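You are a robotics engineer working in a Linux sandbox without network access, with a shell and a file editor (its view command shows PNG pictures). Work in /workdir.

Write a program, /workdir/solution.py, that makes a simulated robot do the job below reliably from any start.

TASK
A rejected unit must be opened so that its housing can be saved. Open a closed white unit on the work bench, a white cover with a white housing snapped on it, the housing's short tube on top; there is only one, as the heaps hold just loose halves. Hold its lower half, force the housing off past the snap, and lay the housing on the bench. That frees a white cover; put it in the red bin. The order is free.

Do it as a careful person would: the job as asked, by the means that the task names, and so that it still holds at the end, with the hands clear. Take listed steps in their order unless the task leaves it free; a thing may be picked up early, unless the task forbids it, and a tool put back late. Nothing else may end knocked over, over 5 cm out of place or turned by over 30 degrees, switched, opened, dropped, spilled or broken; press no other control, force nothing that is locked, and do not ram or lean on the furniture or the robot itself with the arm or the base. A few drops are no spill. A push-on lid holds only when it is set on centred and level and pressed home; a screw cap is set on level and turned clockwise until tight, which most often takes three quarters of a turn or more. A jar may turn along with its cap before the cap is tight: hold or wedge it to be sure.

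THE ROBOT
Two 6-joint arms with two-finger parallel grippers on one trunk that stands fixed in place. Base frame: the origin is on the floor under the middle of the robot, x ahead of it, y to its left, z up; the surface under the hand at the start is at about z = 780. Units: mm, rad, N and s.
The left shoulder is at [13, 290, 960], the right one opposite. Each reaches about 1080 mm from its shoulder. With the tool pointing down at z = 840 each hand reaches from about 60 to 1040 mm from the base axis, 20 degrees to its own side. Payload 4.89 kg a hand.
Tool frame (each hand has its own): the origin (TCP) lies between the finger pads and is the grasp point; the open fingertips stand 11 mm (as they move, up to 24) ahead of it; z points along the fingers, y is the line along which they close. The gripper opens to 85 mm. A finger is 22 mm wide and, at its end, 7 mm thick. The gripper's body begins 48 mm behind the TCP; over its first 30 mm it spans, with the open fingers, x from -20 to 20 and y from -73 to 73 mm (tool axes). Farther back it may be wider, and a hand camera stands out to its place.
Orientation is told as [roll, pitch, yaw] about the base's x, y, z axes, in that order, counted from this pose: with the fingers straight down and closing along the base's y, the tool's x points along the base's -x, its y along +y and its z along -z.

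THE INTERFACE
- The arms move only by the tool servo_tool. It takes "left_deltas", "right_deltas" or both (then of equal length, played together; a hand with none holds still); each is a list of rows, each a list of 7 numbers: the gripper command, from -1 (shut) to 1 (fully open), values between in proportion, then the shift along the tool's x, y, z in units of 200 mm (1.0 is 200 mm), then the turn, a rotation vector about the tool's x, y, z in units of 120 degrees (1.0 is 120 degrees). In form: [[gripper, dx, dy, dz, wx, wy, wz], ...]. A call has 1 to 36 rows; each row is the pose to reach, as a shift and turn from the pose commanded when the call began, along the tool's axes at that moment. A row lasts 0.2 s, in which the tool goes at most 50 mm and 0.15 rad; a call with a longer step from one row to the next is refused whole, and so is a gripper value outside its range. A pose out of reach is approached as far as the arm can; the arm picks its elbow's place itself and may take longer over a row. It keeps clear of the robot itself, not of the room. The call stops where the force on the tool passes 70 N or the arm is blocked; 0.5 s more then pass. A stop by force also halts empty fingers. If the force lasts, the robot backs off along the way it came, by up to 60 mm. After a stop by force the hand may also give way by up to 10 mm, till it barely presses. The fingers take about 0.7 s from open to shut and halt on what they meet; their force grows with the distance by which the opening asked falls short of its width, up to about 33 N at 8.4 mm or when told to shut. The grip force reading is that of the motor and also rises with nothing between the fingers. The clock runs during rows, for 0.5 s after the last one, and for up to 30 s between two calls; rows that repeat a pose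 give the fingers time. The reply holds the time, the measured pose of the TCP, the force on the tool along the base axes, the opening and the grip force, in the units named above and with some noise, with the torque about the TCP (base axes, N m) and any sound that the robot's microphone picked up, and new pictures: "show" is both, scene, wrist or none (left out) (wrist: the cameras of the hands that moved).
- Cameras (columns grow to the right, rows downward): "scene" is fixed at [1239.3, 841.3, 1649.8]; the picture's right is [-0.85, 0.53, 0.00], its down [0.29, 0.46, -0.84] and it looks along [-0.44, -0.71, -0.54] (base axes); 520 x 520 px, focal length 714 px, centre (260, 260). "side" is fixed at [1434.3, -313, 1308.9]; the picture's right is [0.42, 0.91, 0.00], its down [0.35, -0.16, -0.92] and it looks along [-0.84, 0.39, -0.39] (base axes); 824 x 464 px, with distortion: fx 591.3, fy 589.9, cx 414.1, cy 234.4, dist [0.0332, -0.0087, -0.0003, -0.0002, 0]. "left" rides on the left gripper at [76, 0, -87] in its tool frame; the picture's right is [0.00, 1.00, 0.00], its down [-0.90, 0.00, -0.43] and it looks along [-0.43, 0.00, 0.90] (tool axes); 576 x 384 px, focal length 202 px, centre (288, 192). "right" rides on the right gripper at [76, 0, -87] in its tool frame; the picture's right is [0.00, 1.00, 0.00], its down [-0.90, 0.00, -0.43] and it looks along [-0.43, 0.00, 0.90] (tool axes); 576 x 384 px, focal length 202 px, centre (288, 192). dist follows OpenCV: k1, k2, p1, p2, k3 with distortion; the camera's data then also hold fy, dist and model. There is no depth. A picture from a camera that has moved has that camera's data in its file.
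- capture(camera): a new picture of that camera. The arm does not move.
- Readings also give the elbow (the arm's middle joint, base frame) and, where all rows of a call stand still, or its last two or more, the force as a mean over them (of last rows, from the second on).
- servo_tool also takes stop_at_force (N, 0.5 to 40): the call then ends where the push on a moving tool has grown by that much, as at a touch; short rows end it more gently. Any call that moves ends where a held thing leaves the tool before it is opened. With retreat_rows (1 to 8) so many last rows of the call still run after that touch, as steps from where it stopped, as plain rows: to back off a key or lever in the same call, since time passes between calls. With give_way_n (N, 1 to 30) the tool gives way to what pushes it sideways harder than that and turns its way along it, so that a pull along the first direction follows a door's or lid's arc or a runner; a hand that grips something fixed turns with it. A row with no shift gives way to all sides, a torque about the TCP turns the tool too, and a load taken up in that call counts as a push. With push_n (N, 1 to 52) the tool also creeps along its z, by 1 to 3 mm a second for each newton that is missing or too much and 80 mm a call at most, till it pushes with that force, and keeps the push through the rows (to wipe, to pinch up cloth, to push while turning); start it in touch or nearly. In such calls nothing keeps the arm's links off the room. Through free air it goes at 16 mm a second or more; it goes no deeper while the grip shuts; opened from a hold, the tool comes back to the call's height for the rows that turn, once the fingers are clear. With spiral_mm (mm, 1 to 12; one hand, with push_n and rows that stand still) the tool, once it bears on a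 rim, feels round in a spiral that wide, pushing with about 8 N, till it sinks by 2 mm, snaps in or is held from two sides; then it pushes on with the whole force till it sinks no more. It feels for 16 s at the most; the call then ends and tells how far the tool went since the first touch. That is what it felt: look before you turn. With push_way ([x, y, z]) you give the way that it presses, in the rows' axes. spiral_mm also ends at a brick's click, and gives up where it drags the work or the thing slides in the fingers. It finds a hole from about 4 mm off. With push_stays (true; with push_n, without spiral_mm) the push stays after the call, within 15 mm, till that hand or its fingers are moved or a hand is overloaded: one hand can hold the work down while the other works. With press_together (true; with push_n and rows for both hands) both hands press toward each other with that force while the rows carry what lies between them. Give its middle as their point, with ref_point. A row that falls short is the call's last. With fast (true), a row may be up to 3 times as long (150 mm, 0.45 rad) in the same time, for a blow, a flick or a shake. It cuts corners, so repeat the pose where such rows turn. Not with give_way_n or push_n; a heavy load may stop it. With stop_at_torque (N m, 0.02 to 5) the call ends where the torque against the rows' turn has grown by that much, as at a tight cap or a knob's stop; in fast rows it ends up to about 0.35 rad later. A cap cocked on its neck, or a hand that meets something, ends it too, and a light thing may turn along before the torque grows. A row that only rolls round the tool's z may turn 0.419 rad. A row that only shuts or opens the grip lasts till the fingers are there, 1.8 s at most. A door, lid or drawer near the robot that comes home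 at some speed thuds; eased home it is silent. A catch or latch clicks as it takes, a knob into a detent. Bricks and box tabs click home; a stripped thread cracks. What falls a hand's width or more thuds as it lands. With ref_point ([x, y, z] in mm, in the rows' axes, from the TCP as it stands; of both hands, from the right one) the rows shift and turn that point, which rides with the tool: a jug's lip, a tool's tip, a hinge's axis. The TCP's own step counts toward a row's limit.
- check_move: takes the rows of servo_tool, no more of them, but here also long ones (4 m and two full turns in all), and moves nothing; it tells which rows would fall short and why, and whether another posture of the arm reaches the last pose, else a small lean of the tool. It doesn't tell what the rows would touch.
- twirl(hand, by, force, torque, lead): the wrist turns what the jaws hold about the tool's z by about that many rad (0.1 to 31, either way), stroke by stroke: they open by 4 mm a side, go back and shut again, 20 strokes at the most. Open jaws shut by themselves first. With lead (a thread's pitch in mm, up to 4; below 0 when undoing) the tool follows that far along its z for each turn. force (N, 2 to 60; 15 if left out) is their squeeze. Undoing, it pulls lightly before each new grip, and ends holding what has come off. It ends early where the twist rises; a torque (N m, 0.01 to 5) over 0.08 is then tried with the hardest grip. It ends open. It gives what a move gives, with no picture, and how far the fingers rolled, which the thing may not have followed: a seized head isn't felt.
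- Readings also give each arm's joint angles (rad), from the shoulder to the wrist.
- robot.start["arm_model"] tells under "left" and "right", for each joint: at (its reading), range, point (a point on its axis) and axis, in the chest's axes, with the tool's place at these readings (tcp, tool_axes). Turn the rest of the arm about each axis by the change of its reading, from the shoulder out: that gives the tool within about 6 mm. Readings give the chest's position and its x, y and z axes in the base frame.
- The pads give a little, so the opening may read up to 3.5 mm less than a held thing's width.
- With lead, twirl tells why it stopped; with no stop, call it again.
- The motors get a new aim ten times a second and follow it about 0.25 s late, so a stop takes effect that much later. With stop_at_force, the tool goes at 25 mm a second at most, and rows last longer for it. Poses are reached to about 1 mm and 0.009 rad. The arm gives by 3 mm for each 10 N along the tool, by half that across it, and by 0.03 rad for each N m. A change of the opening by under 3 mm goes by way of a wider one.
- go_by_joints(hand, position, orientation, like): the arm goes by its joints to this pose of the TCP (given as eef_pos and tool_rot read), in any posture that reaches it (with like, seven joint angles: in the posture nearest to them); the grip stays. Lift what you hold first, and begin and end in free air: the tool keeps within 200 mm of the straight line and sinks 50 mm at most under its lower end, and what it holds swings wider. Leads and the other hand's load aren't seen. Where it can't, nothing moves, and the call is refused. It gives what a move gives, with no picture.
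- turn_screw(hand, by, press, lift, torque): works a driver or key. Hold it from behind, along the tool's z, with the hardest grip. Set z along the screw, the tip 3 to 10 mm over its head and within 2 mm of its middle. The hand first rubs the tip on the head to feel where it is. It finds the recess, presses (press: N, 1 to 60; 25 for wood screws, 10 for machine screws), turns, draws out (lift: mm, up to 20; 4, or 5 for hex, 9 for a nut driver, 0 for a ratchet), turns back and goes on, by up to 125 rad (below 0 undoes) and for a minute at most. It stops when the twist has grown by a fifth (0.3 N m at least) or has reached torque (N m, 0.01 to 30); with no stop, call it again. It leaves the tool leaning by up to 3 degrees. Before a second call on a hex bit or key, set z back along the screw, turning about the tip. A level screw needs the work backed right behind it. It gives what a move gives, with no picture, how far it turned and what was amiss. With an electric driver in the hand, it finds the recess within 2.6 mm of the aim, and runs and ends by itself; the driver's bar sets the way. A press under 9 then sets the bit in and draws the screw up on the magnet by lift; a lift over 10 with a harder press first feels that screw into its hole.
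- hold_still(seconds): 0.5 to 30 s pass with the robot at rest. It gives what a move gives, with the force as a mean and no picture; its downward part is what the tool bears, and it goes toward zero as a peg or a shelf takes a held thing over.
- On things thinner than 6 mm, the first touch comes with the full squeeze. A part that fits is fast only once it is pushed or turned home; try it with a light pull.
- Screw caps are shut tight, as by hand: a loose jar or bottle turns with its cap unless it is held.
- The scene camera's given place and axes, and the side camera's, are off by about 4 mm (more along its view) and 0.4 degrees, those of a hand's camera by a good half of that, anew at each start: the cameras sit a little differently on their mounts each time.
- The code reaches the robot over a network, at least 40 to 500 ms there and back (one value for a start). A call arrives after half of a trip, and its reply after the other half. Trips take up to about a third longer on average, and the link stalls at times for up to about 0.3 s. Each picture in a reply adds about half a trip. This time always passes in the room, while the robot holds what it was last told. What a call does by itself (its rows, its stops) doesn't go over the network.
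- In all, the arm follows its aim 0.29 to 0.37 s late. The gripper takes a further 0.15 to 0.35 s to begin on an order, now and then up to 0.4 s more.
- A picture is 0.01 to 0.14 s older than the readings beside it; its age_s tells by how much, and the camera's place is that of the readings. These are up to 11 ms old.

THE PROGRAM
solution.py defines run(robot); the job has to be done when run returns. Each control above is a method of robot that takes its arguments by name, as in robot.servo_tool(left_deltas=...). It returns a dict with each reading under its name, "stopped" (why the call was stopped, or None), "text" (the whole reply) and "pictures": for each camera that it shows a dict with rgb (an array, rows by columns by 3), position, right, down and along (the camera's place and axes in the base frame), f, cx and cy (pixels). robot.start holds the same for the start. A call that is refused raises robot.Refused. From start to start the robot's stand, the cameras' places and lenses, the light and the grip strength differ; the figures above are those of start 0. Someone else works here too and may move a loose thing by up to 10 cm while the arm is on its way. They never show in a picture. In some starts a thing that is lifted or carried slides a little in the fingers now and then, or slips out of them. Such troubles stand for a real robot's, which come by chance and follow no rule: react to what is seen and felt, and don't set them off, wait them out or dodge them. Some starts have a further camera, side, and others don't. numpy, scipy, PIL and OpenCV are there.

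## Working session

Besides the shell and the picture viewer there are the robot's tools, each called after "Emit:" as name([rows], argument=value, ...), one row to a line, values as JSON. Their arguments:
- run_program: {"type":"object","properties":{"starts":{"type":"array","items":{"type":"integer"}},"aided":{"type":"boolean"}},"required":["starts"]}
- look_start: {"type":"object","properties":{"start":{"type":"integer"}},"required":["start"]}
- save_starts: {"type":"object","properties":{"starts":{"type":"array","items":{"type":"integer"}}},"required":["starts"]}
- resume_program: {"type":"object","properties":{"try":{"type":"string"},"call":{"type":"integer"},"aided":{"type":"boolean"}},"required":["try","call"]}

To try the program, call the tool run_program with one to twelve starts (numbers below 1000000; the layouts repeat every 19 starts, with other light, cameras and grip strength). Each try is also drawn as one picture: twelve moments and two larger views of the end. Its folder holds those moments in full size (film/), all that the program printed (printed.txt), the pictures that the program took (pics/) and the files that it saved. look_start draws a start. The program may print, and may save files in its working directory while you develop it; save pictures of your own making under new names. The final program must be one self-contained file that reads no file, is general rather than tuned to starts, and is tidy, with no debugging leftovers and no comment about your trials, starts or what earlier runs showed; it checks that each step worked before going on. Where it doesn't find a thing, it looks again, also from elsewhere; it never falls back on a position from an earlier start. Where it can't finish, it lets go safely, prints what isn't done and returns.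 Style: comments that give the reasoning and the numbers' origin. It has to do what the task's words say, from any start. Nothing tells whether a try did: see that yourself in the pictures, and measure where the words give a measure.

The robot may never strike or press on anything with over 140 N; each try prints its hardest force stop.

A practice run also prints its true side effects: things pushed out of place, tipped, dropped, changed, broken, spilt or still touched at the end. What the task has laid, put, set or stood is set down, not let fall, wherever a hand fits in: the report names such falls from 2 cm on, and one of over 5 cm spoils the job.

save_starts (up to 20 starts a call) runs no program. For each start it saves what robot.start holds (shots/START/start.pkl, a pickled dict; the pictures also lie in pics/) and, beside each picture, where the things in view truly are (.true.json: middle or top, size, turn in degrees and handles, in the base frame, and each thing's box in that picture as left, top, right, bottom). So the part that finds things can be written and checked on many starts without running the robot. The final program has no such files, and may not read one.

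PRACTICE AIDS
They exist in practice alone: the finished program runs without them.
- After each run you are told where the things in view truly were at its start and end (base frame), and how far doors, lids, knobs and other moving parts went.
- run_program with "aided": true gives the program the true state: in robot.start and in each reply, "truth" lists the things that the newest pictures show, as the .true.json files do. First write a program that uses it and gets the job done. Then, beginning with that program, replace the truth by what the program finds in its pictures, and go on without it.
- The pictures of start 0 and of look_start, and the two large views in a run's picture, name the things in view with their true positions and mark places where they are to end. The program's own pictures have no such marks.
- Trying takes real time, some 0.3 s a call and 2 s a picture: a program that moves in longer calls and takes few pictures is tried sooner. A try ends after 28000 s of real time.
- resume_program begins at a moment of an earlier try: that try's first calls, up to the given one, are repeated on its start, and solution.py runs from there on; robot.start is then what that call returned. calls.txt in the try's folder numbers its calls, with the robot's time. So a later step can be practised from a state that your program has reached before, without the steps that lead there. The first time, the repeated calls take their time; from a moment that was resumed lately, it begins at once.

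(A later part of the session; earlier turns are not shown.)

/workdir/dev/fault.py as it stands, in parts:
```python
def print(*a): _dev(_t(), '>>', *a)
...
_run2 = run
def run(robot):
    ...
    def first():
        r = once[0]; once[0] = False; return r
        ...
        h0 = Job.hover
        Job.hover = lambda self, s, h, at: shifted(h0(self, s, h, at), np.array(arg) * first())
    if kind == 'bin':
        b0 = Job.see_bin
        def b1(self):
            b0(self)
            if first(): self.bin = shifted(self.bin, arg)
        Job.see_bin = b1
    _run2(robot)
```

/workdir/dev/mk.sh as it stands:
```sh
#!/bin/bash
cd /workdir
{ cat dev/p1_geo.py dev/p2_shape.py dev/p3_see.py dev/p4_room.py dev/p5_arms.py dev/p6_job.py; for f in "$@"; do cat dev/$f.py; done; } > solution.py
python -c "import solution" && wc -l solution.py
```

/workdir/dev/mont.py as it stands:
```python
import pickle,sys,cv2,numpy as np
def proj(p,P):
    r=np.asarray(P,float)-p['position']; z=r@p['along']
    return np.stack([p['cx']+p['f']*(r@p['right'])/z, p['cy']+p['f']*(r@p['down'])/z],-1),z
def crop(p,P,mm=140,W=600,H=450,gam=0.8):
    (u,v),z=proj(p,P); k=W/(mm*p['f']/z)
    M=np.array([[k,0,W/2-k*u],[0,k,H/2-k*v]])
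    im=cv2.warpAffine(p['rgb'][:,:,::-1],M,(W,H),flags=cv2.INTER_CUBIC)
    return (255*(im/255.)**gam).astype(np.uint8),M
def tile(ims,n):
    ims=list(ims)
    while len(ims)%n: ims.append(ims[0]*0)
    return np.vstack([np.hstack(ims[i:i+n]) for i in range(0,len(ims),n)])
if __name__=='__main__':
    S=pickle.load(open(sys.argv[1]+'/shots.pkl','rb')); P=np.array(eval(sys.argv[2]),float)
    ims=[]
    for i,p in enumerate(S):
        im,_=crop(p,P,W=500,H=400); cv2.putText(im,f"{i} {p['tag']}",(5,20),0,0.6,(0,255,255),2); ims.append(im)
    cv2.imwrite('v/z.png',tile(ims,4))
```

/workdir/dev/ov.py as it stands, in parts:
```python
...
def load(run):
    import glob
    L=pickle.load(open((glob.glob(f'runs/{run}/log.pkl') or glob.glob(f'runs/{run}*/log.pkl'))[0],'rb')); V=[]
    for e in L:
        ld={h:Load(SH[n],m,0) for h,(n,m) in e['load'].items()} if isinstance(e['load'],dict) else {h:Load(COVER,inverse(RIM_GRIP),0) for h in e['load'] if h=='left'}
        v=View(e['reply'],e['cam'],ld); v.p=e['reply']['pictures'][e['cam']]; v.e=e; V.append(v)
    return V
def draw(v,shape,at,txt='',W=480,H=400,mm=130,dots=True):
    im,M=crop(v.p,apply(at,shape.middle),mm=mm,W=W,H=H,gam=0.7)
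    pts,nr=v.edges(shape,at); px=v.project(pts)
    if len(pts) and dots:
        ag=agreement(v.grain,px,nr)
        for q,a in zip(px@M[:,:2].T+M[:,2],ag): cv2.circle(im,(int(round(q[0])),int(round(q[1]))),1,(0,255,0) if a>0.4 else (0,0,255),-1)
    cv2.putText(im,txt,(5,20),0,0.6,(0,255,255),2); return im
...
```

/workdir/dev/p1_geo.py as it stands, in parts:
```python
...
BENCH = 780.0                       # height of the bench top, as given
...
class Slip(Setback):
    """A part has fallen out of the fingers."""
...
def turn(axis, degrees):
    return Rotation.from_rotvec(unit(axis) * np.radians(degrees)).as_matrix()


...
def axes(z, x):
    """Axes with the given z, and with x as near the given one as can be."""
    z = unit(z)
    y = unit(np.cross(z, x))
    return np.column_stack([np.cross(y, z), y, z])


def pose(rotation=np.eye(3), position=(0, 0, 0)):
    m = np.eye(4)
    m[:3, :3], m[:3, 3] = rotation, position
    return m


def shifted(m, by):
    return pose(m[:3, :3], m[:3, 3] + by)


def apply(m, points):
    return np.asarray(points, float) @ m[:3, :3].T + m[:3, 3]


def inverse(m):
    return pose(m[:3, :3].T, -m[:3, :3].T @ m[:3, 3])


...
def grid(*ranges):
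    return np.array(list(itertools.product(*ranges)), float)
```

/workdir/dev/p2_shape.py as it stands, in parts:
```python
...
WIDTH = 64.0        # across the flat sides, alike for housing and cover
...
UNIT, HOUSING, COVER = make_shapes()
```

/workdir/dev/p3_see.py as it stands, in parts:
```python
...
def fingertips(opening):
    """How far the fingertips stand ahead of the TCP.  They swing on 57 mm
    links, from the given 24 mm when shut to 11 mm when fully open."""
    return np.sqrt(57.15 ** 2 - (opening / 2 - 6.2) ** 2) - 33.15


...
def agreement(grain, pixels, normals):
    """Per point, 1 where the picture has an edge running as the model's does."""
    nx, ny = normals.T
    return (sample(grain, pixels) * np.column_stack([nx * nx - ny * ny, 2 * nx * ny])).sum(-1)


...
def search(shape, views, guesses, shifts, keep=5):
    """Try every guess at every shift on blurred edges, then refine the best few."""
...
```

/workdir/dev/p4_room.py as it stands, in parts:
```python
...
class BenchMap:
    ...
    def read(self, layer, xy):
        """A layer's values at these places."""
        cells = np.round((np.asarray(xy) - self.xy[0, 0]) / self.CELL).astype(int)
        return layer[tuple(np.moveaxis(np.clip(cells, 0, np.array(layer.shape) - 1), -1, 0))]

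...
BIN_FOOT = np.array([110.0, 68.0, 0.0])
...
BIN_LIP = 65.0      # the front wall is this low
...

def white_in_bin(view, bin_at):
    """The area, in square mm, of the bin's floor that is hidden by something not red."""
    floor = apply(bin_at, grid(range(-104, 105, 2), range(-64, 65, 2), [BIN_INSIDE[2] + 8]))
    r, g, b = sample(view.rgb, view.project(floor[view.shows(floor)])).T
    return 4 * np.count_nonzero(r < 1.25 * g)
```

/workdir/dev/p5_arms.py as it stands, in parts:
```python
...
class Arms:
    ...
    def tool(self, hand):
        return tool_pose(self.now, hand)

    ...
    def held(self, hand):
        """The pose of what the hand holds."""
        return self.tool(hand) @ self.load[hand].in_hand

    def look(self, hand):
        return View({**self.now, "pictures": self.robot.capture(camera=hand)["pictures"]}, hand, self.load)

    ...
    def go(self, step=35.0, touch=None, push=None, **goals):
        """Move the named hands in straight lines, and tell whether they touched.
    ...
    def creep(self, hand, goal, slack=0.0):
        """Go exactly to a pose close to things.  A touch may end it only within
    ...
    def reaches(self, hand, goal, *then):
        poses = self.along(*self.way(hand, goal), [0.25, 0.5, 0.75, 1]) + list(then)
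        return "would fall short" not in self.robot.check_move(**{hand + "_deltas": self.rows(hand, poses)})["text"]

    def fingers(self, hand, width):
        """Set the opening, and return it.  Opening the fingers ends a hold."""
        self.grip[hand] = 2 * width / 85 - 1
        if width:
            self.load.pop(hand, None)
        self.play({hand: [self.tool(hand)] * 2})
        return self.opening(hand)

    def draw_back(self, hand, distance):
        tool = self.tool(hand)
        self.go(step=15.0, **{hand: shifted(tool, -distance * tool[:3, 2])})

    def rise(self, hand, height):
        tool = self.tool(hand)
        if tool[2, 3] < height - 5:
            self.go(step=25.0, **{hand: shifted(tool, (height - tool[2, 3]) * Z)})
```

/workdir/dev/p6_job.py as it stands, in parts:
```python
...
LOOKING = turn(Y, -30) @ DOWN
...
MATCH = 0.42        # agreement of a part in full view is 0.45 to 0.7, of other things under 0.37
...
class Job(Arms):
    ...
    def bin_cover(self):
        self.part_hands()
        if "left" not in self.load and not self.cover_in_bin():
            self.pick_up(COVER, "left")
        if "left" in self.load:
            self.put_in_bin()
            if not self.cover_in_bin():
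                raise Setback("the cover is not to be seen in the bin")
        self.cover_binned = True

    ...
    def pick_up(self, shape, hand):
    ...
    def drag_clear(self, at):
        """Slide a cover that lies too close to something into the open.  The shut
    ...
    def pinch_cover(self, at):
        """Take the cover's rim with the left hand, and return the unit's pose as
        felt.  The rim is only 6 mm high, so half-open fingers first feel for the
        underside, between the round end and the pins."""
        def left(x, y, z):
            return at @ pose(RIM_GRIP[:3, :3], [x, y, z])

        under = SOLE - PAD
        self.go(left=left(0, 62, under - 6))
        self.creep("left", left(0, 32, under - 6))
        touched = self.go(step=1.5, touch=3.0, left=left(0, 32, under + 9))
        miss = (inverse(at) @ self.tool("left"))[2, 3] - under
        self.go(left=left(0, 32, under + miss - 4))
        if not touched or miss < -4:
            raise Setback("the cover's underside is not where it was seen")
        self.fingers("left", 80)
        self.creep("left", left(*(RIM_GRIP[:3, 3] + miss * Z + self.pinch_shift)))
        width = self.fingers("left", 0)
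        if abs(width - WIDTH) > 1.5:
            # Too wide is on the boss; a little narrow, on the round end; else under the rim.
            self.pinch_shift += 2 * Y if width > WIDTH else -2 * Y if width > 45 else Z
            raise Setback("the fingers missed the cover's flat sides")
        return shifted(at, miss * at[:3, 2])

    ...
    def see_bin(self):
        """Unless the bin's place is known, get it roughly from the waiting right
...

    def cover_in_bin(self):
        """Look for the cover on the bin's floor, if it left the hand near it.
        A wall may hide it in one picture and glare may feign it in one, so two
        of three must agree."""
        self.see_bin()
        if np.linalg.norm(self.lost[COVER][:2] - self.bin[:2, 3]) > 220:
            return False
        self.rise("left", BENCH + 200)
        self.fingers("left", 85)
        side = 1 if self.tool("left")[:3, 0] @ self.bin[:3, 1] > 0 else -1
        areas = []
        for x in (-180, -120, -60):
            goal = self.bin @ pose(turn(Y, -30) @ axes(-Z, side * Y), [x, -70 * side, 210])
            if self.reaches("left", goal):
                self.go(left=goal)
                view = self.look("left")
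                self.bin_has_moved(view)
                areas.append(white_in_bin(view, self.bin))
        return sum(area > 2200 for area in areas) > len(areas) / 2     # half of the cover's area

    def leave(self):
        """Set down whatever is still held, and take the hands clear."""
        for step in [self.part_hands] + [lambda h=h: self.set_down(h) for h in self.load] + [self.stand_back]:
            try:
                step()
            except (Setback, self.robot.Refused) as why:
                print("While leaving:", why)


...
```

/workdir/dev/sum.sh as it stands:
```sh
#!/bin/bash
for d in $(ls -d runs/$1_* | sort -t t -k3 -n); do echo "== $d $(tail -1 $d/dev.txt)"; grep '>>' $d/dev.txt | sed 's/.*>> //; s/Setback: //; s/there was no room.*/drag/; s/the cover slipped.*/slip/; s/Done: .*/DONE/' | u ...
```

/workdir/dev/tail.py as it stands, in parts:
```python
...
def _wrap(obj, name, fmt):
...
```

View /workdir/v/z.png

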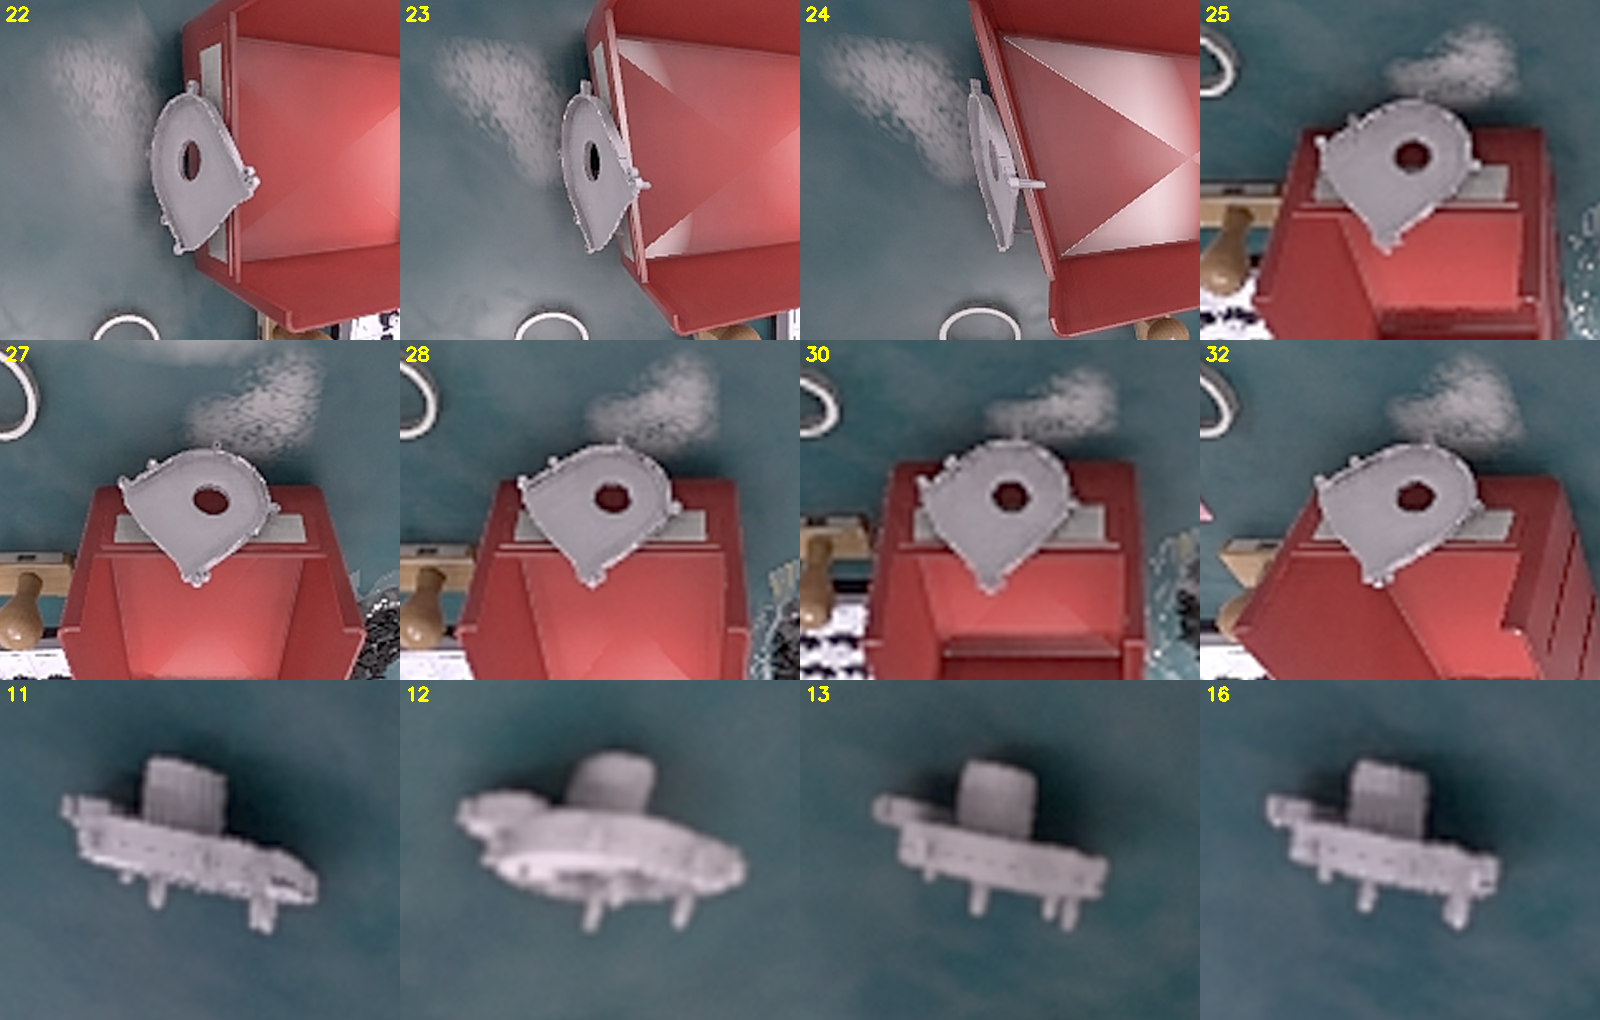

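```bash
cd /workdir && python - <<'E'
s=open('dev/p6_job.py').read()
s=s.replace('''        if "left" not in self.load and not self.cover_in_bin():
            self.pick_up(COVER, "left")
''','''        if "left" not in self.load and not self.cover_in_bin():
            self.topple_cover()
            self.pick_up(COVER, "left")
''')
s=s.replace('''    def cover_in_bin(self):
        """Look for the cover on the bin's floor, if it left the hand near it.
        A wall may hide it in one picture and glare may feign it in one, so two
        of three must agree."""
        self.see_bin()
        if np.linalg.norm(self.lost[COVER][:2] - self.bin[:2, 3]) > 220:
            return False
''','''    def lost_by_bin(self):
        return np.linalg.norm(self.lost[COVER][:2] - self.bin[:2, 3]) < 220

    def cover_in_bin(self):
        """Look for the cover on the bin's floor, if it left the hand near it.
        A wall may hide it in one picture and glare may feign it in one, so two
        of three must agree."""
        self.see_bin()
        if not self.lost_by_bin():
            return False
''')
s=s.replace('''    def leave(self):''','''    def topple_cover(self):
        """A cover that has fallen may lean on the bin's front wall.  If it stands
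        higher than that, rake it over; if not, draw it out by its hole."""
        if not self.lost_by_bin():
            return
        self.go(left=self.bin @ pose(LOOKING, [-250, 0, 210]))
        at, score = fit_leaning(self.look("left"), self.bin)
        if score < MATCH or abs(at[2, 2]) > 0.9:    # within 25 degrees of level it can be taken
            return
        x, y, z = max(apply(inverse(self.bin) @ at, COVER.points), key=lambda point: point[2])
        if z < BIN_LIP + 7:
            self.drag_clear(at)
            return
        # The shut fingers come down behind its pins, between the side walls.
        rake = pose(axes(-Z, Y), [x + 35, np.clip(y, -45, 45), BIN_LIP + 3 + fingertips(0)])
        self.fingers("left", 0)
        self.go(left=self.bin @ shifted(rake, 80 * Z))
        try:
            self.creep("left", self.bin @ rake)
            self.go(step=5.0, touch=3.0, left=self.bin @ shifted(rake, -90 * X))
        finally:
            self.rise("left", BENCH + 190)

    def leave(self):''')
s=s.replace("self.pinch_shift += 2 * Y if width > WIDTH else -2 * Y if width > 45 else Z","self.pinch_shift += 2 * (Y if width > WIDTH else -Y if width > 57 else Z)")
open('dev/p6_job.py','w').write(s)
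s=open('dev/p4_room.py').read()
s=s.replace('''def white_in_bin(''','''def fit_leaning(view, bin_at):
    """The cover's best pose leaning on the bin's front wall, and its agreement."""
    guesses = []
    for slope, face, spin in grid([35, 52, 68, 82], [0, 180], range(0, 360, 15)):
        rotation = turn(Y, face - slope) @ turn(Z, spin)
        x, y, z = (COVER.points @ rotation.T).T
        place = [-BIN_FOOT[0] - x[z < z.min() + BIN_LIP].max(), -y.mean(), -z.min()]
        guesses.append(bin_at @ pose(rotation, place))
    return search(COVER, [view], guesses, grid([-8, -2, 4], range(-60, 61, 4), [0]) @ bin_at[:3, :3].T, keep=8)


def white_in_bin(''')
open('dev/p4_room.py','w').write(s)
E
python - <<'E'
import sys; sys.path.insert(0,'/workdir/dev')
import os; os.chdir('/workdir')
from ov import *
V=load('023_start8'); B=pose(position=[850,115,780]); ims=[]
for k in (22,25,27,28):
    t=time.time(); at,sc=fit_leaning(V[k],B); print(k,sc,apply(at,COVER.middle),at[:3,2],time.time()-t, max(apply(inverse(B) @ at, COVER.points), key=lambda point: point[2])); ims.append(draw(V[k],COVER,at,f'{k} {sc:.2f}',mm=160))
# false positives: views with no leaning cover
for r,B in (('021_start9',950),('021_start3',950),('021_start6',950),('021_start15',850)):
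    V=load(r)
    for k,v in enumerate(V):
        if v.camera=='left' and abs(v.eye[2]-1030)<120 and v.eye[0]>450 and abs(v.axes[1,2])<0.1 and not v.e['load']:
            at,sc=fit_leaning(v,pose(position=[B,115,780])); print(r,k,v.eye.round(),round(sc,2),at[2,2].round(2))
cv2.imwrite('v/z.png',tile(ims,4))
E
grep -n "" runs/023_start8/calls.txt | awk '/23[0-9]\.[0-9] s|t=23[0-9]| 23[0-9]\./' | head; head -3 runs/023_start8/calls.txt; cat dev/resume.py
```

```text
22 0.5029634666707797 [730.61 105.73 817.87] [-0.96  0.12  0.27] 2.367753744125366 [-114.18  -10.79   91.54]
25 0.5234163740472461 [730.79 108.5  819.  ] [-0.92  0.21  0.32] 2.4138007164001465 [-111.09   -6.87   92.33]
27 0.5530482001613097 [733.19 109.06 817.65] [-0.95  0.12  0.29] 2.241370677947998 [-110.62   -7.24   91.22]
28 0.5332091275452508 [730.82 108.91 819.7 ] [-0.94  0.17  0.31] 2.164940357208252 [-111.93   -7.17   93.14]
021_start3 21 [ 561.  119. 1066.] 0.28 0.36
113:113 232.5 s servo_tool
114:114 234.4 s servo_tool
115:115 236.6 s servo_tool
116:116 236.8 s check_move
117:117 239.1 s servo_tool
118:118 239.3 s capture
1 1.2 s servo_tool
2 3.3 s servo_tool
3 3.5 s capture

_i0 = Job.__init__
def _i1(self, robot):
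    _i0(self, robot)
    self.opened = self.housing_laid = True
    self.lost[COVER] = self.tool('left')[:3, 3]
    self.grip['left'] = -1.0
    self.first_map = BenchMap([self.look('right')]); self.first_map.white[:] = 0
Job.__init__ = _i1
```

View /workdir/v/z.png

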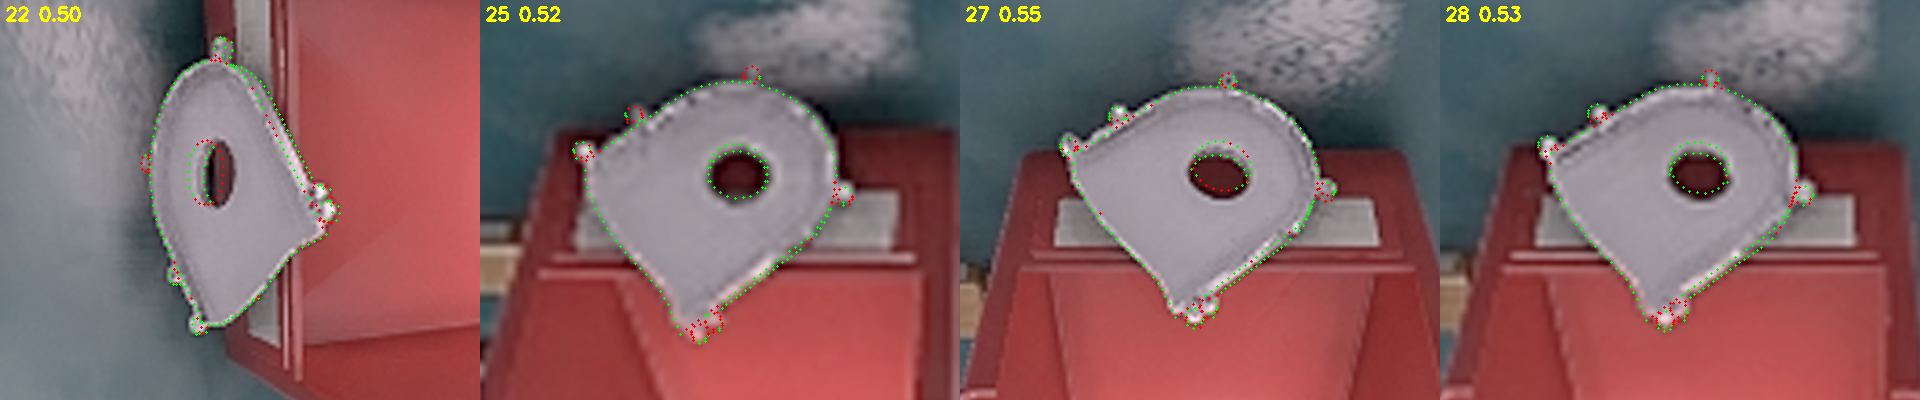

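```bash
cd /workdir && cat >> dev/tail.py <<'E'
_wrap(globals(), 'fit_leaning', lambda r, v, b: f"{r[1]:.2f} {apply(inverse(b) @ r[0], COVER.middle)} n{100*r[0][:3,2]} top {apply(inverse(b) @ r[0], COVER.points)[:,2].max():.0f}")
E
dev/mk.sh tail resume; rm -f dev.txt
```

```text
1303 solution.py
```

Emit:
resume_program(try="023_start8", call=113, aided=true)

```text
start 8: the program ran to its end; ended at 248 s after 14 calls; force stops 0; side effects: none; picture: runs/024_start8/film.png
truly, at the start (base frame, mm): plastic cover middle [541.0, -157.0, 789.0], turned -89.0 degrees; reject bin middle [850.0, 115.0, 842.0], turned -90.0 degrees; spray bottle trigger middle [720.0, -353.0, 1005.0], turned to -0.0 degrees (shut 0.0, open 20.0); plastic housing middle [545.0, -147.0, 814.0], turned -89.0 degrees; spray bottle middle [720.0, -390.0, 915.0], turned -90.0 degrees; ink pad middle [729.0, -250.0, 784.0], turned -90.0 degrees
truly, at the end (base frame, mm): plastic cover middle [570.0, 117.0, 789.0], turned -76.0 degrees; reject bin middle [880.0, 122.0, 842.0], turned -119.0 degrees; spray bottle trigger middle [720.0, -353.0, 1005.0], turned to -0.0 degrees (shut 0.0, open 20.0); plastic housing middle [526.0, -114.0, 797.0], turned -87.0 degrees; spray bottle middle [720.0, -390.0, 915.0], turned -90.0 degrees
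truly, parts that move: spray bottle trigger turns from 0 (shut) to 20 (open) degrees: -0 at the start, -0 to -0 on the way, -0 at the end; ink pad lid turns from 180 (shut) to 0 (open) degrees: -0 at the start, -0 to -0 on the way, -0 at the end; top bench drawer unit drawer slides from 0 (shut) to 455 (open) mm: 0 at the start, 0 to 0 on the way, 0 at the end
Setback: the left hand fell short of its aim
Setback: the left hand fell short of its aim
Setback: the left hand fell short of its aim
Setback: the left hand fell short of its aim
Setback: the left hand fell short of its aim
Setback: the left hand fell short of its aim
Setback: the left hand fell short of its aim
Setback: the left hand fell short of its aim
Setback: the left hand fell short of its aim
Setback: the left hand fell short of its aim
Not done: putting the cover in the red bin
```

```bash
cd /workdir && grep -v search runs/024_start8/dev.txt | cut -c1-170
```

```text
229.4 find_bin v[1] [879.  116.4] -30.6
232.4 >> Setback: the left hand fell short of its aim
233.7 >> Setback: the left hand fell short of its aim
234.9 >> Setback: the left hand fell short of its aim
236.0 >> Setback: the left hand fell short of its aim
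237.1 >> Setback: the left hand fell short of its aim
238.2 >> Setback: the left hand fell short of its aim
239.2 >> Setback: the left hand fell short of its aim
240.3 >> Setback: the left hand fell short of its aim
241.5 >> Setback: the left hand fell short of its aim
242.5 >> Setback: the left hand fell short of its aim
248.2 >> Not done: putting the cover in the red bin
time 248.2
```

View /workdir/runs/024_start8/film.png

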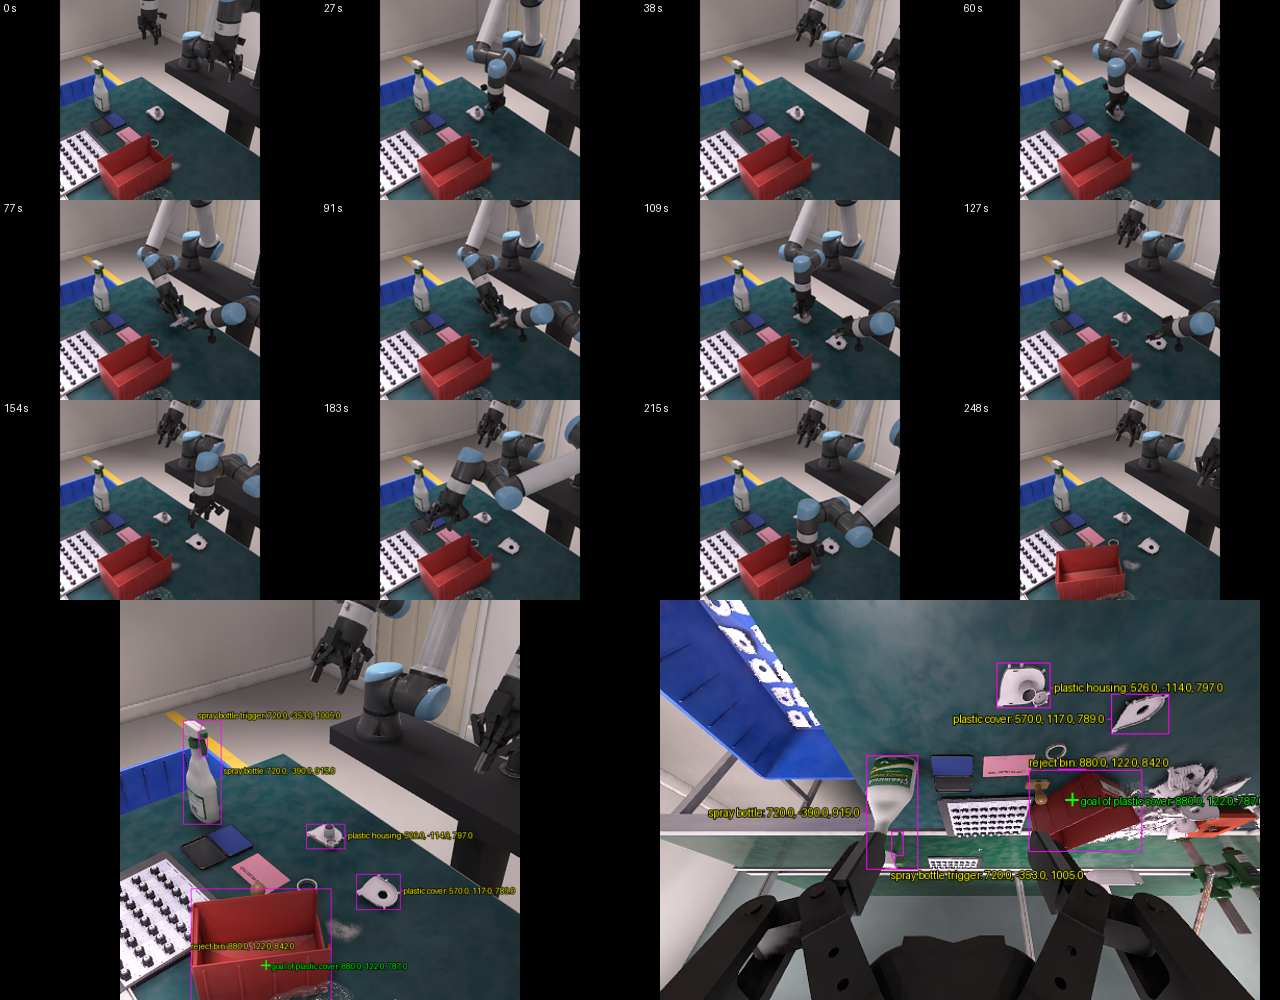

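```bash
cd /workdir && python - <<'E'
import pickle
L=pickle.load(open('runs/024_start8/log.pkl','rb'))
for e in L: print({k:v for k,v in e['reply'].items() if k.startswith('left') or k=='time_s'})
import pickle
s=pickle.load(open('shots/8/start.pkl','rb')); print([ (j['range']) for j in s['arm_model']['left']['joints']] if 'joints' in s['arm_model']['left'] else s['arm_model']['left'])
E
```

```text
{'time_s': 229.4, 'left_eef_pos': [916.3, 79.2, 827.8], 'left_tool_rot': [0.009, 0.0, -1.822], 'left_ft_force': [0.4, -0.1, -1.2], 'left_wrist_torque': [0.01, 0.0, -0.02], 'left_opening': 0.0, 'left_grip_force': 26.4, 'left_joint angles': [0.232, 1.408, 0.0, 0.058, 1.477, 1.571, -1.588], 'left_elbow': [464.4, 316.6, 1026.9], 'left hand out of reach, approached as far as the arm can': 'row 12 (row 12: joint 3 at its end (1 is at the shoulder); short by 16.0 mm and 0.0 rad)', "left joints allow a turn about the tool's z of": [1.396, -4.538]}
{'time_s': 229.4, 'left_eef_pos': [916.3, 79.2, 827.8], 'left_tool_rot': [0.009, 0.0, -1.822], 'left_ft_force': [0.4, -0.1, -1.2], 'left_wrist_torque': [0.01, 0.0, -0.02], 'left_opening': 0.0, 'left_grip_force': 26.4, 'left_joint angles': [0.232, 1.408, 0.0, 0.058, 1.477, 1.571, -1.588], 'left_elbow': [464.4, 316.6, 1026.9], 'left hand out of reach, approached as far as the arm can': 'row 12 (row 12: joint 3 at its end (1 is at the shoulder); short by 16.0 mm and 0.0 rad)', "left joints allow a turn about the tool's z of": [1.396, -4.538]}
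{'at': [0.19268, 0.02496, 0.0, 1.46485, 1.48999, 1.5708, 0.19234], 'range': [[-2.96706, 2.96706], [-1.65806, 1.95477], [0.0, 0.0], [0.03491, 2.86234], [-1.15192, 4.76475], [-2.96706, 2.96706], [-3.05433, 3.05433]], 'point': [[60.0, 420.0, 0.0], [33.6, 284.6, 0.0], [33.6, 284.6, 0.0], [69.1, 411.1, 424.9], [452.6, 336.3, 456.5], [428.3, 211.7, 456.5], [526.4, 192.5, 356.5]], 'axis': [[0.0, 0.0, -1.0], [0.1914, 0.9815, 0.0], [0.0, 0.0, 0.0], [0.1914, 0.9815, 0.0], [-0.1914, -0.9815, 0.0], [0.9815, -0.1914, 0.0], [0.0, 0.0001, 1.0]], 'slides': [False, False, False, False, False, False, False], 'tcp': [526.5, 192.5, 214.5], 'tool_axes': [[-1.0, 0.0002, 0.0], [0.0002, 1.0, -0.0001], [0.0, -0.0001, -1.0]]}
```

```bash
cd /workdir && python - <<'E'
s=open('dev/p5_arms.py').read()
s=s.replace('''        tool = self.tool(hand)
        if tool[2, 3] < height - 5:
            self.go(step=25.0, **{hand: shifted(tool, (height - tool[2, 3]) * Z)})
''','''        """Go straight up.  An arm at full stretch has to draw in as well."""
        by = height - self.tool(hand)[2, 3]
        if by > 5:
            goal = shifted(self.tool(hand), by * Z)
            self.go(step=25.0, **{hand: goal if self.reaches(hand, goal) else shifted(goal, -0.4 * by * X)})
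''')
open('dev/p5_arms.py','w').write(s)
s=open('dev/fault.py').read()
s=s.replace('''    _run2(robot)''','''    if kind == 'lean':
        u0 = Job.put_in_bin
        def u1(self):
            if not first(): return u0(self)
            d, face, slope, y = arg
            self.see_bin(); self.rise('left', BENCH + 130)
            R = turn(Y, 90 - slope) @ axes(face * X, face * Y)
            R = R if R[2, 1] > 0 else R @ turn(Z, 180)
            p = COVER.points @ R.T; low = p[p[:, 2].argmin()]
            bx = min((850, 900, 950), key=lambda v: abs(v - self.bin[0, 3]))
            goal = pose(R, [bx - 110 - d - low[0], 115 + y, BENCH + 3 - low[2]]) @ inverse(self.load['left'].in_hand)
            self.go(left=shifted(goal, [-60, 0, 70])); self.go(step=15.0, left=shifted(goal, [0, 0, 40])); self.go(step=10.0, left=goal)
            self.lost[COVER] = apply(self.held('left'), COVER.middle)
            self.fingers('left', 80); self.fingers('left', 80); self.rise('left', BENCH + 190)
            raise Slip('stood against the wall')
        Job.put_in_bin = u1
    _run2(robot)''')
open('dev/fault.py','w').write(s)
E
sed "s/= CASES/= [('lean',(38,1,82,0)),('lean',(38,-1,80,10)),('lean',(50,1,75,-15)),('lean',(55,-1,72,20)),('lean',(66,1,65,0)),('lean',(28,1,85,0)),('lean',(70,-1,65,-10)),('lean',(32,-1,82,-5))]/; s/{TAG}/b/" dev/fault.py > dev/fault1.py; dev/mk.sh tail fault1; rm -f dev.txt
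```

```text
1354 solution.py
```

Emit:
run_program(starts=[0,1,2,4,7,13,14,15], aided=true)

```text
start 0: the program ran to its end; ended at 818 s after 410 calls; force stops 0; side effects: none; picture: runs/025_start0/film.png
truly, at the start (base frame, mm): plastic cover middle [641.0, -157.0, 789.0], turned -89.0 degrees; reject bin middle [950.0, 115.0, 842.0], turned -90.0 degrees; spray bottle trigger middle [820.0, -354.0, 1005.0], turned to -0.0 degrees (shut 0.0, open 20.0); plastic housing middle [645.0, -147.0, 814.0], turned -89.0 degrees
truly, at the end (base frame, mm): plastic cover middle [802.0, 109.0, 817.0], turned 155.0 degrees; reject bin middle [936.0, 116.0, 842.0], turned -90.0 degrees; plastic housing middle [627.0, -114.0, 797.0], turned -91.0 degrees; spray bottle trigger middle [820.0, -354.0, 1005.0], turned to -0.0 degrees (shut 0.0, open 20.0)
truly, parts that move: spray bottle trigger turns from 0 (shut) to 20 (open) degrees: -0 at the start, -0 to -0 on the way, -0 at the end; ink pad lid turns from 180 (shut) to 0 (open) degrees: -0 at the start, -0 to -0 on the way, -0 at the end

start 1: the program ran to its end; ended at 783 s after 405 calls; force stops 0; side effects: none; picture: runs/025_start1/film.png
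truly, at the start (base frame, mm): plastic cover middle [591.0, -157.0, 789.0], turned -89.0 degrees; reject bin middle [900.0, 115.0, 842.0], turned -90.0 degrees; spray bottle trigger middle [770.0, -354.0, 1005.0], turned to -0.0 degrees (shut 0.0, open 20.0); plastic cover middle [805.0, 367.0, 805.0], turned -71.0 degrees; plastic housing middle [595.0, -147.0, 814.0], turned -89.0 degrees
truly, at the end (base frame, mm): plastic cover middle [651.0, 82.0, 790.0], turned 170.0 degrees; reject bin middle [900.0, 115.0, 842.0], turned -90.0 degrees; spray bottle trigger middle [770.0, -354.0, 1005.0], turned to -0.0 degrees (shut 0.0, open 20.0); plastic housing middle [546.0, -111.0, 797.0], turned -90.0 degrees; spray bottle middle [770.0, -390.0, 915.0], turned -90.0 degrees
truly, parts that move: spray bottle trigger turns from 0 (shut) to 20 (open) degrees: -0 at the start, -0 to -0 on the way, -0 at the end; ink pad lid turns from 180 (shut) to 0 (open) degrees: -0 at the start, -0 to -0 on the way, -0 at the end; top bench drawer unit drawer slides from 0 (shut) to 455 (open) mm: 0 at the start, 0 to 0 on the way, 0 at the end

start 2: the program ran to its end; ended at 159 s after 96 calls; force stops 0; side effects: none; picture: runs/025_start2/film.png
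truly, at the start (base frame, mm): plastic cover middle [541.0, -157.0, 789.0], turned -89.0 degrees; reject bin middle [850.0, 115.0, 842.0], turned -90.0 degrees; spray bottle trigger middle [720.0, -353.0, 1005.0], turned to -0.0 degrees (shut 0.0, open 20.0); plastic housing middle [545.0, -147.0, 814.0], turned -89.0 degrees; spray bottle middle [720.0, -390.0, 915.0], turned -90.0 degrees
truly, at the end (base frame, mm): plastic cover middle [844.0, 126.0, 793.0], turned -87.0 degrees; reject bin middle [850.0, 115.0, 842.0], turned -90.0 degrees; spray bottle trigger middle [720.0, -353.0, 1005.0], turned to -0.0 degrees (shut 0.0, open 20.0); plastic housing middle [528.0, -114.0, 797.0], turned -88.0 degrees; spray bottle middle [720.0, -390.0, 915.0], turned -90.0 degrees
truly, parts that move: spray bottle trigger turns from 0 (shut) to 20 (open) degrees: -0 at the start, -0 to -0 on the way, -0 at the end; ink pad lid turns from 180 (shut) to 0 (open) degrees: -0 at the start, -0 to -0 on the way, -0 at the end

start 4: the program ran to its end; ended at 130 s after 82 calls; force stops 1, the hardest at 73 N; side effects: none; picture: runs/025_start4/film.png
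truly, at the start (base frame, mm): plastic cover middle [591.0, -157.0, 789.0], turned -89.0 degrees; reject bin middle [900.0, 115.0, 842.0], turned -90.0 degrees; spray bottle trigger middle [770.0, -353.0, 1005.0], turned to -0.0 degrees (shut 0.0, open 20.0); plastic housing middle [595.0, -147.0, 814.0], turned -89.0 degrees; spray bottle middle [770.0, -390.0, 915.0], turned -90.0 degrees; ink pad middle [779.0, -250.0, 784.0], turned -90.0 degrees; lot card middle [785.0, -105.0, 781.0], turned -87.0 degrees; empty tape core middle [730.0, 0.0, 785.0], turned -90.0 degrees
truly, at the end (base frame, mm): plastic cover middle [929.0, 108.0, 794.0], turned 80.0 degrees; reject bin middle [902.0, 115.0, 842.0], turned -90.0 degrees; spray bottle trigger middle [770.0, -353.0, 1005.0], turned to -0.0 degrees (shut 0.0, open 20.0); plastic housing middle [580.0, -112.0, 797.0], turned -90.0 degrees; spray bottle middle [770.0, -390.0, 915.0], turned -90.0 degrees
truly, parts that move: spray bottle trigger turns from 0 (shut) to 20 (open) degrees: -0 at the start, -0 to -0 on the way, -0 at the end; ink pad lid turns from 180 (shut) to 0 (open) degrees: -0 at the start, -0 to -0 on the way, -0 at the end

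start 7: the program ran to its end; ended at 141 s after 77 calls; force stops 1, the hardest at 70 N; side effects: none; picture: runs/025_start7/film.png
truly, at the start (base frame, mm): plastic cover middle [591.0, -157.0, 789.0], turned -89.0 degrees; reject bin middle [900.0, 115.0, 842.0], turned -90.0 degrees; spray bottle trigger middle [770.0, -353.0, 1005.0], turned to -0.0 degrees (shut 0.0, open 20.0); plastic housing middle [595.0, -147.0, 814.0], turned -89.0 degrees; spray bottle middle [770.0, -390.0, 915.0], turned -90.0 degrees
truly, at the end (base frame, mm): plastic cover middle [927.0, 110.0, 794.0], turned 83.0 degrees; reject bin middle [900.0, 115.0, 842.0], turned -90.0 degrees; spray bottle trigger middle [770.0, -353.0, 1005.0], turned to -0.0 degrees (shut 0.0, open 20.0); plastic housing middle [578.0, -113.0, 797.0], turned -90.0 degrees; spray bottle middle [770.0, -390.0, 915.0], turned -90.0 degrees
truly, parts that move: spray bottle trigger turns from 0 (shut) to 20 (open) degrees: -0 at the start, -0 to -0 on the way, -0 at the end; ink pad lid turns from 180 (shut) to 0 (open) degrees: -0 at the start, -0 to -0 on the way, -0 at the end

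start 13: the program ran to its end; ended at 638 s after 328 calls; force stops 0; side effects: none; picture: runs/025_start13/film.png
truly, at the start (base frame, mm): plastic cover middle [541.0, -157.0, 789.0], turned -89.0 degrees; reject bin middle [850.0, 115.0, 842.0], turned -90.0 degrees; spray bottle trigger middle [720.0, -353.0, 1005.0], turned to -0.0 degrees (shut 0.0, open 20.0); plastic housing middle [545.0, -147.0, 814.0], turned -89.0 degrees; spray bottle middle [720.0, -390.0, 915.0], turned -90.0 degrees; ink pad middle [729.0, -250.0, 784.0], turned -90.0 degrees; lot card middle [735.0, -105.0, 781.0], turned -87.0 degrees; empty tape core middle [680.0, 0.0, 785.0], turned -90.0 degrees
truly, at the end (base frame, mm): plastic cover middle [701.0, 140.0, 814.0], turned -161.0 degrees; reject bin middle [842.0, 158.0, 842.0], turned -113.0 degrees; spray bottle trigger middle [720.0, -353.0, 1005.0], turned to -0.0 degrees (shut 0.0, open 20.0); plastic housing middle [500.0, -117.0, 797.0], turned -87.0 degrees; spray bottle middle [720.0, -390.0, 915.0], turned -90.0 degrees
truly, parts that move: spray bottle trigger turns from 0 (shut) to 20 (open) degrees: -0 at the start, -0 to -0 on the way, -0 at the end; ink pad lid turns from 180 (shut) to 0 (open) degrees: -0 at the start, -0 to -0 on the way, -0 at the end; top bench drawer unit drawer slides from 0 (shut) to 455 (open) mm: 0 at the start, 0 to 0 on the way, 0 at the end

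start 14: the program ran to its end; ended at 147 s after 80 calls; force stops 1, the hardest at 70 N; side effects: none; picture: runs/025_start14/film.png
truly, at the start (base frame, mm): plastic cover middle [591.0, -157.0, 789.0], turned -89.0 degrees; reject bin middle [900.0, 115.0, 842.0], turned -90.0 degrees; spray bottle trigger middle [770.0, -354.0, 1005.0], turned to -0.0 degrees (shut 0.0, open 20.0); plastic housing middle [595.0, -147.0, 814.0], turned -89.0 degrees; spray bottle middle [770.0, -390.0, 915.0], turned -90.0 degrees
truly, at the end (base frame, mm): plastic cover middle [934.0, 116.0, 794.0], turned 85.0 degrees; reject bin middle [914.0, 117.0, 842.0], turned -88.0 degrees; spray bottle trigger middle [770.0, -354.0, 1005.0], turned to -0.0 degrees (shut 0.0, open 20.0); plastic housing middle [567.0, -112.0, 797.0], turned -89.0 degrees; spray bottle middle [770.0, -390.0, 915.0], turned -90.0 degrees
truly, parts that move: spray bottle trigger turns from 0 (shut) to 20 (open) degrees: -0 at the start, -0 to -0 on the way, -0 at the end; ink pad lid turns from 180 (shut) to 0 (open) degrees: -0 at the start, -0 to -0 on the way, -0 at the end; top bench drawer unit drawer slides from 0 (shut) to 455 (open) mm: 0 at the start, 0 to 0 on the way, 0 at the end

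start 15: the program ran to its end; ended at 189 s after 116 calls; force stops 0; side effects: none; picture: runs/025_start15/film.png
truly, at the start (base frame, mm): plastic cover middle [541.0, -157.0, 789.0], turned -89.0 degrees; reject bin middle [850.0, 115.0, 842.0], turned -90.0 degrees; spray bottle trigger middle [720.0, -353.0, 1005.0], turned to -0.0 degrees (shut 0.0, open 20.0); plastic housing middle [545.0, -147.0, 814.0], turned -89.0 degrees; spray bottle middle [720.0, -390.0, 915.0], turned -90.0 degrees; empty tape core middle [680.0, 0.0, 785.0], turned -90.0 degrees
truly, at the end (base frame, mm): plastic cover middle [850.0, 90.0, 793.0], turned 93.0 degrees; reject bin middle [850.0, 115.0, 842.0], turned -90.0 degrees; spray bottle trigger middle [720.0, -353.0, 1005.0], turned to -0.0 degrees (shut 0.0, open 20.0); plastic housing middle [527.0, -115.0, 797.0], turned -91.0 degrees; spray bottle middle [720.0, -390.0, 915.0], turned -90.0 degrees
truly, parts that move: spray bottle trigger turns from 0 (shut) to 20 (open) degrees: -0 at the start, -0 to -0 on the way, -0 at the end; ink pad lid turns from 180 (shut) to 0 (open) degrees: -0 at the start, -0 to -0 on the way, -0 at the end; top bench drawer unit drawer slides from 0 (shut) to 455 (open) mm: 0 at the start, 0 to 0 on the way, 0 at the end
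```

```bash
cd /workdir && dev/sum.sh 025; grep -e CASE -e fit_leaning runs/025_*/dev.txt | cut -c1-150
```

```text
== runs/025_start0 time 817.8
 stood against the wall; the cover is not to be seen x10; Not done: putting the cover in the red bin;
== runs/025_start1 time 783.2
 stopped in row 1 (right hand): the held thing left the tool; the commanded pose is now the measured one; the right hand fell short of its aim; stood against the wall; the left hand fell short of its aim; drag x9; Not done: putting the cover in the red bin;
== runs/025_start2 time 158.7
 slip; DONE;
== runs/025_start4 time 130.3
 stopped in row 6 (left hand): the force on the tool passed its limit at 73 N (the readings are from after the stop); the commanded pose is now the measured one; DONE;
== runs/025_start7 time 141.3
 stopped in row 5 (left hand): the force on the tool passed its limit at 70 N (the readings are from after the stop); the commanded pose is now the measured one; DONE;
== runs/025_start13 time 637.6
 stood against the wall; the cover is not to be seen; the bin is no longer where it was; the cover is not to be seen x8; Not done: putting the cover in the red bin;
== runs/025_start14 time 147.1
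 stopped in row 6 (left hand): the force on the tool passed its limit at 70 N (the readings are from after the stop); the commanded pose is now the measured one; DONE;
== runs/025_start15 time 188.7
 stood against the wall; DONE;
runs/025_start0/dev.txt:CASE ('lean', (38, 1, 82, 0)) /workdir/runs/025_start0
runs/025_start0/dev.txt:110.5 fit_leaning 0.53 [-145.3   -2.1   39.5] n[ 91.9   0.4 -39.3] top 76
runs/025_start0/dev.txt:180.9 fit_leaning 0.51 [-134.5   -0.2   36.4] n[-94.9 -12.2  29.1] top 78
runs/025_start0/dev.txt:250.8 fit_leaning 0.55 [-144.5   -1.5   39.1] n[ 91.8  -1.3 -39.6] top 75
runs/025_start0/dev.txt:326.1 fit_leaning 0.52 [-130.9   -2.6   34.5] n[-95.8  -0.7  28.6] top 76
runs/025_start0/dev.txt:399.7 fit_leaning 0.48 [-128.5   -1.    35.2] n[-96.1  -8.6  26.3] top 77
runs/025_start0/dev.txt:471.6 fit_leaning 0.50 [-134.3   -2.1   34.6] n[-82.5  -9.4  55.7] top 74
runs/025_start0/dev.txt:541.9 fit_leaning 0.46 [-127.2   -2.1   38.6] n[-97.9 -10.4  17.7] top 80
runs/025_start0/dev.txt:613.3 fit_leaning 0.51 [-138.3   -1.1   39.9] n[ 95.3  -1.  -30.3] top 78
runs/025_start0/dev.txt:683.3 fit_leaning 0.47 [-124.6   -1.8   37.3] n[-97.4 -11.1  19.6] top 79
runs/025_start0/dev.txt:755.4 fit_leaning 0.52 [-138.9   -0.9   40.1] n[ 94.7   3.5 -31.9] top 78
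runs/025_start1/dev.txt:CASE ('lean', (66, 1, 65, 0)) /workdir/runs/025_start1
runs/025_start1/dev.txt:203.2 fit_leaning 0.24 [-121.8   24.5   32.4] n[-95.1 -10.9  28.9] top 69
runs/025_start1/dev.txt:248.5 fit_leaning 0.27 [-118.7   25.3   29.2] n[-93.2 -14.9  33. ] top 66
runs/025_start13/dev.txt:CASE ('lean', (55, -1, 72, 20)) /workdir/runs/025_start13
runs/025_start13/dev.txt:113.2 fit_leaning 0.64 [-131.4   20.5   31. ] n[-83.5  -4.4  54.8] top 70
runs/025_start13/dev.txt:198.7 fit_leaning 0.27 [-114.9  -65.3   38.7] n[-86.   46.5  20.9] top 80
runs/025_start13/dev.txt:250.9 fit_leaning 0.24 [-106.4  -14.3   11.2] n[-70.2  32.5  63.4] top 46
runs/025_start13/dev.txt:310.5 fit_leaning 0.23 [-109.9   22.5   23.5] n[-93.3  33.2  13.7] top 59
runs/025_start13/dev.txt:368.2 fit_leaning 0.25 [-106.7  -17.1   15.5] n[-77.4  51.2  37.1] top 56
runs/025_start13/dev.txt:427.6 fit_leaning 0.21 [-113.4  -14.9   16.3] n[-74.   33.   58.6] top 52
runs/025_start13/dev.txt:482.4 fit_leaning 0.23 [-124.1   18.3   24.4] n[-66.2  46.6  58.7] top 63
runs/025_start13/dev.txt:537.0 fit_leaning 0.24 [-112.6  -14.    16.2] n[-70.8  30.4  63.7] top 52
runs/025_start13/dev.txt:593.8 fit_leaning 0.23 [-118.5   18.9   20.9] n[-61.7  41.9  66.6] top 57
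runs/025_start14/dev.txt:CASE ('lean', (70, -1, 65, -10)) /workdir/runs/025_start14
runs/025_start15/dev.txt:CASE ('lean', (28, 1, 85, 0)) /workdir/runs/025_start15
runs/025_start15/dev.txt:118.2 fit_leaning 0.26 [-98.   29.5   3.3] n[-84.9 -17.5  50. ] top 38
runs/025_start2/dev.txt:CASE ('lean', (50, 1, 75, -15)) /workdir/runs/025_start2
runs/025_start4/dev.txt:CASE ('lean', (38, -1, 80, 10)) /workdir/runs/025_start4
runs/025_start7/dev.txt:CASE ('lean', (32, -1, 82, -5)) /workdir/runs/025_start7
```

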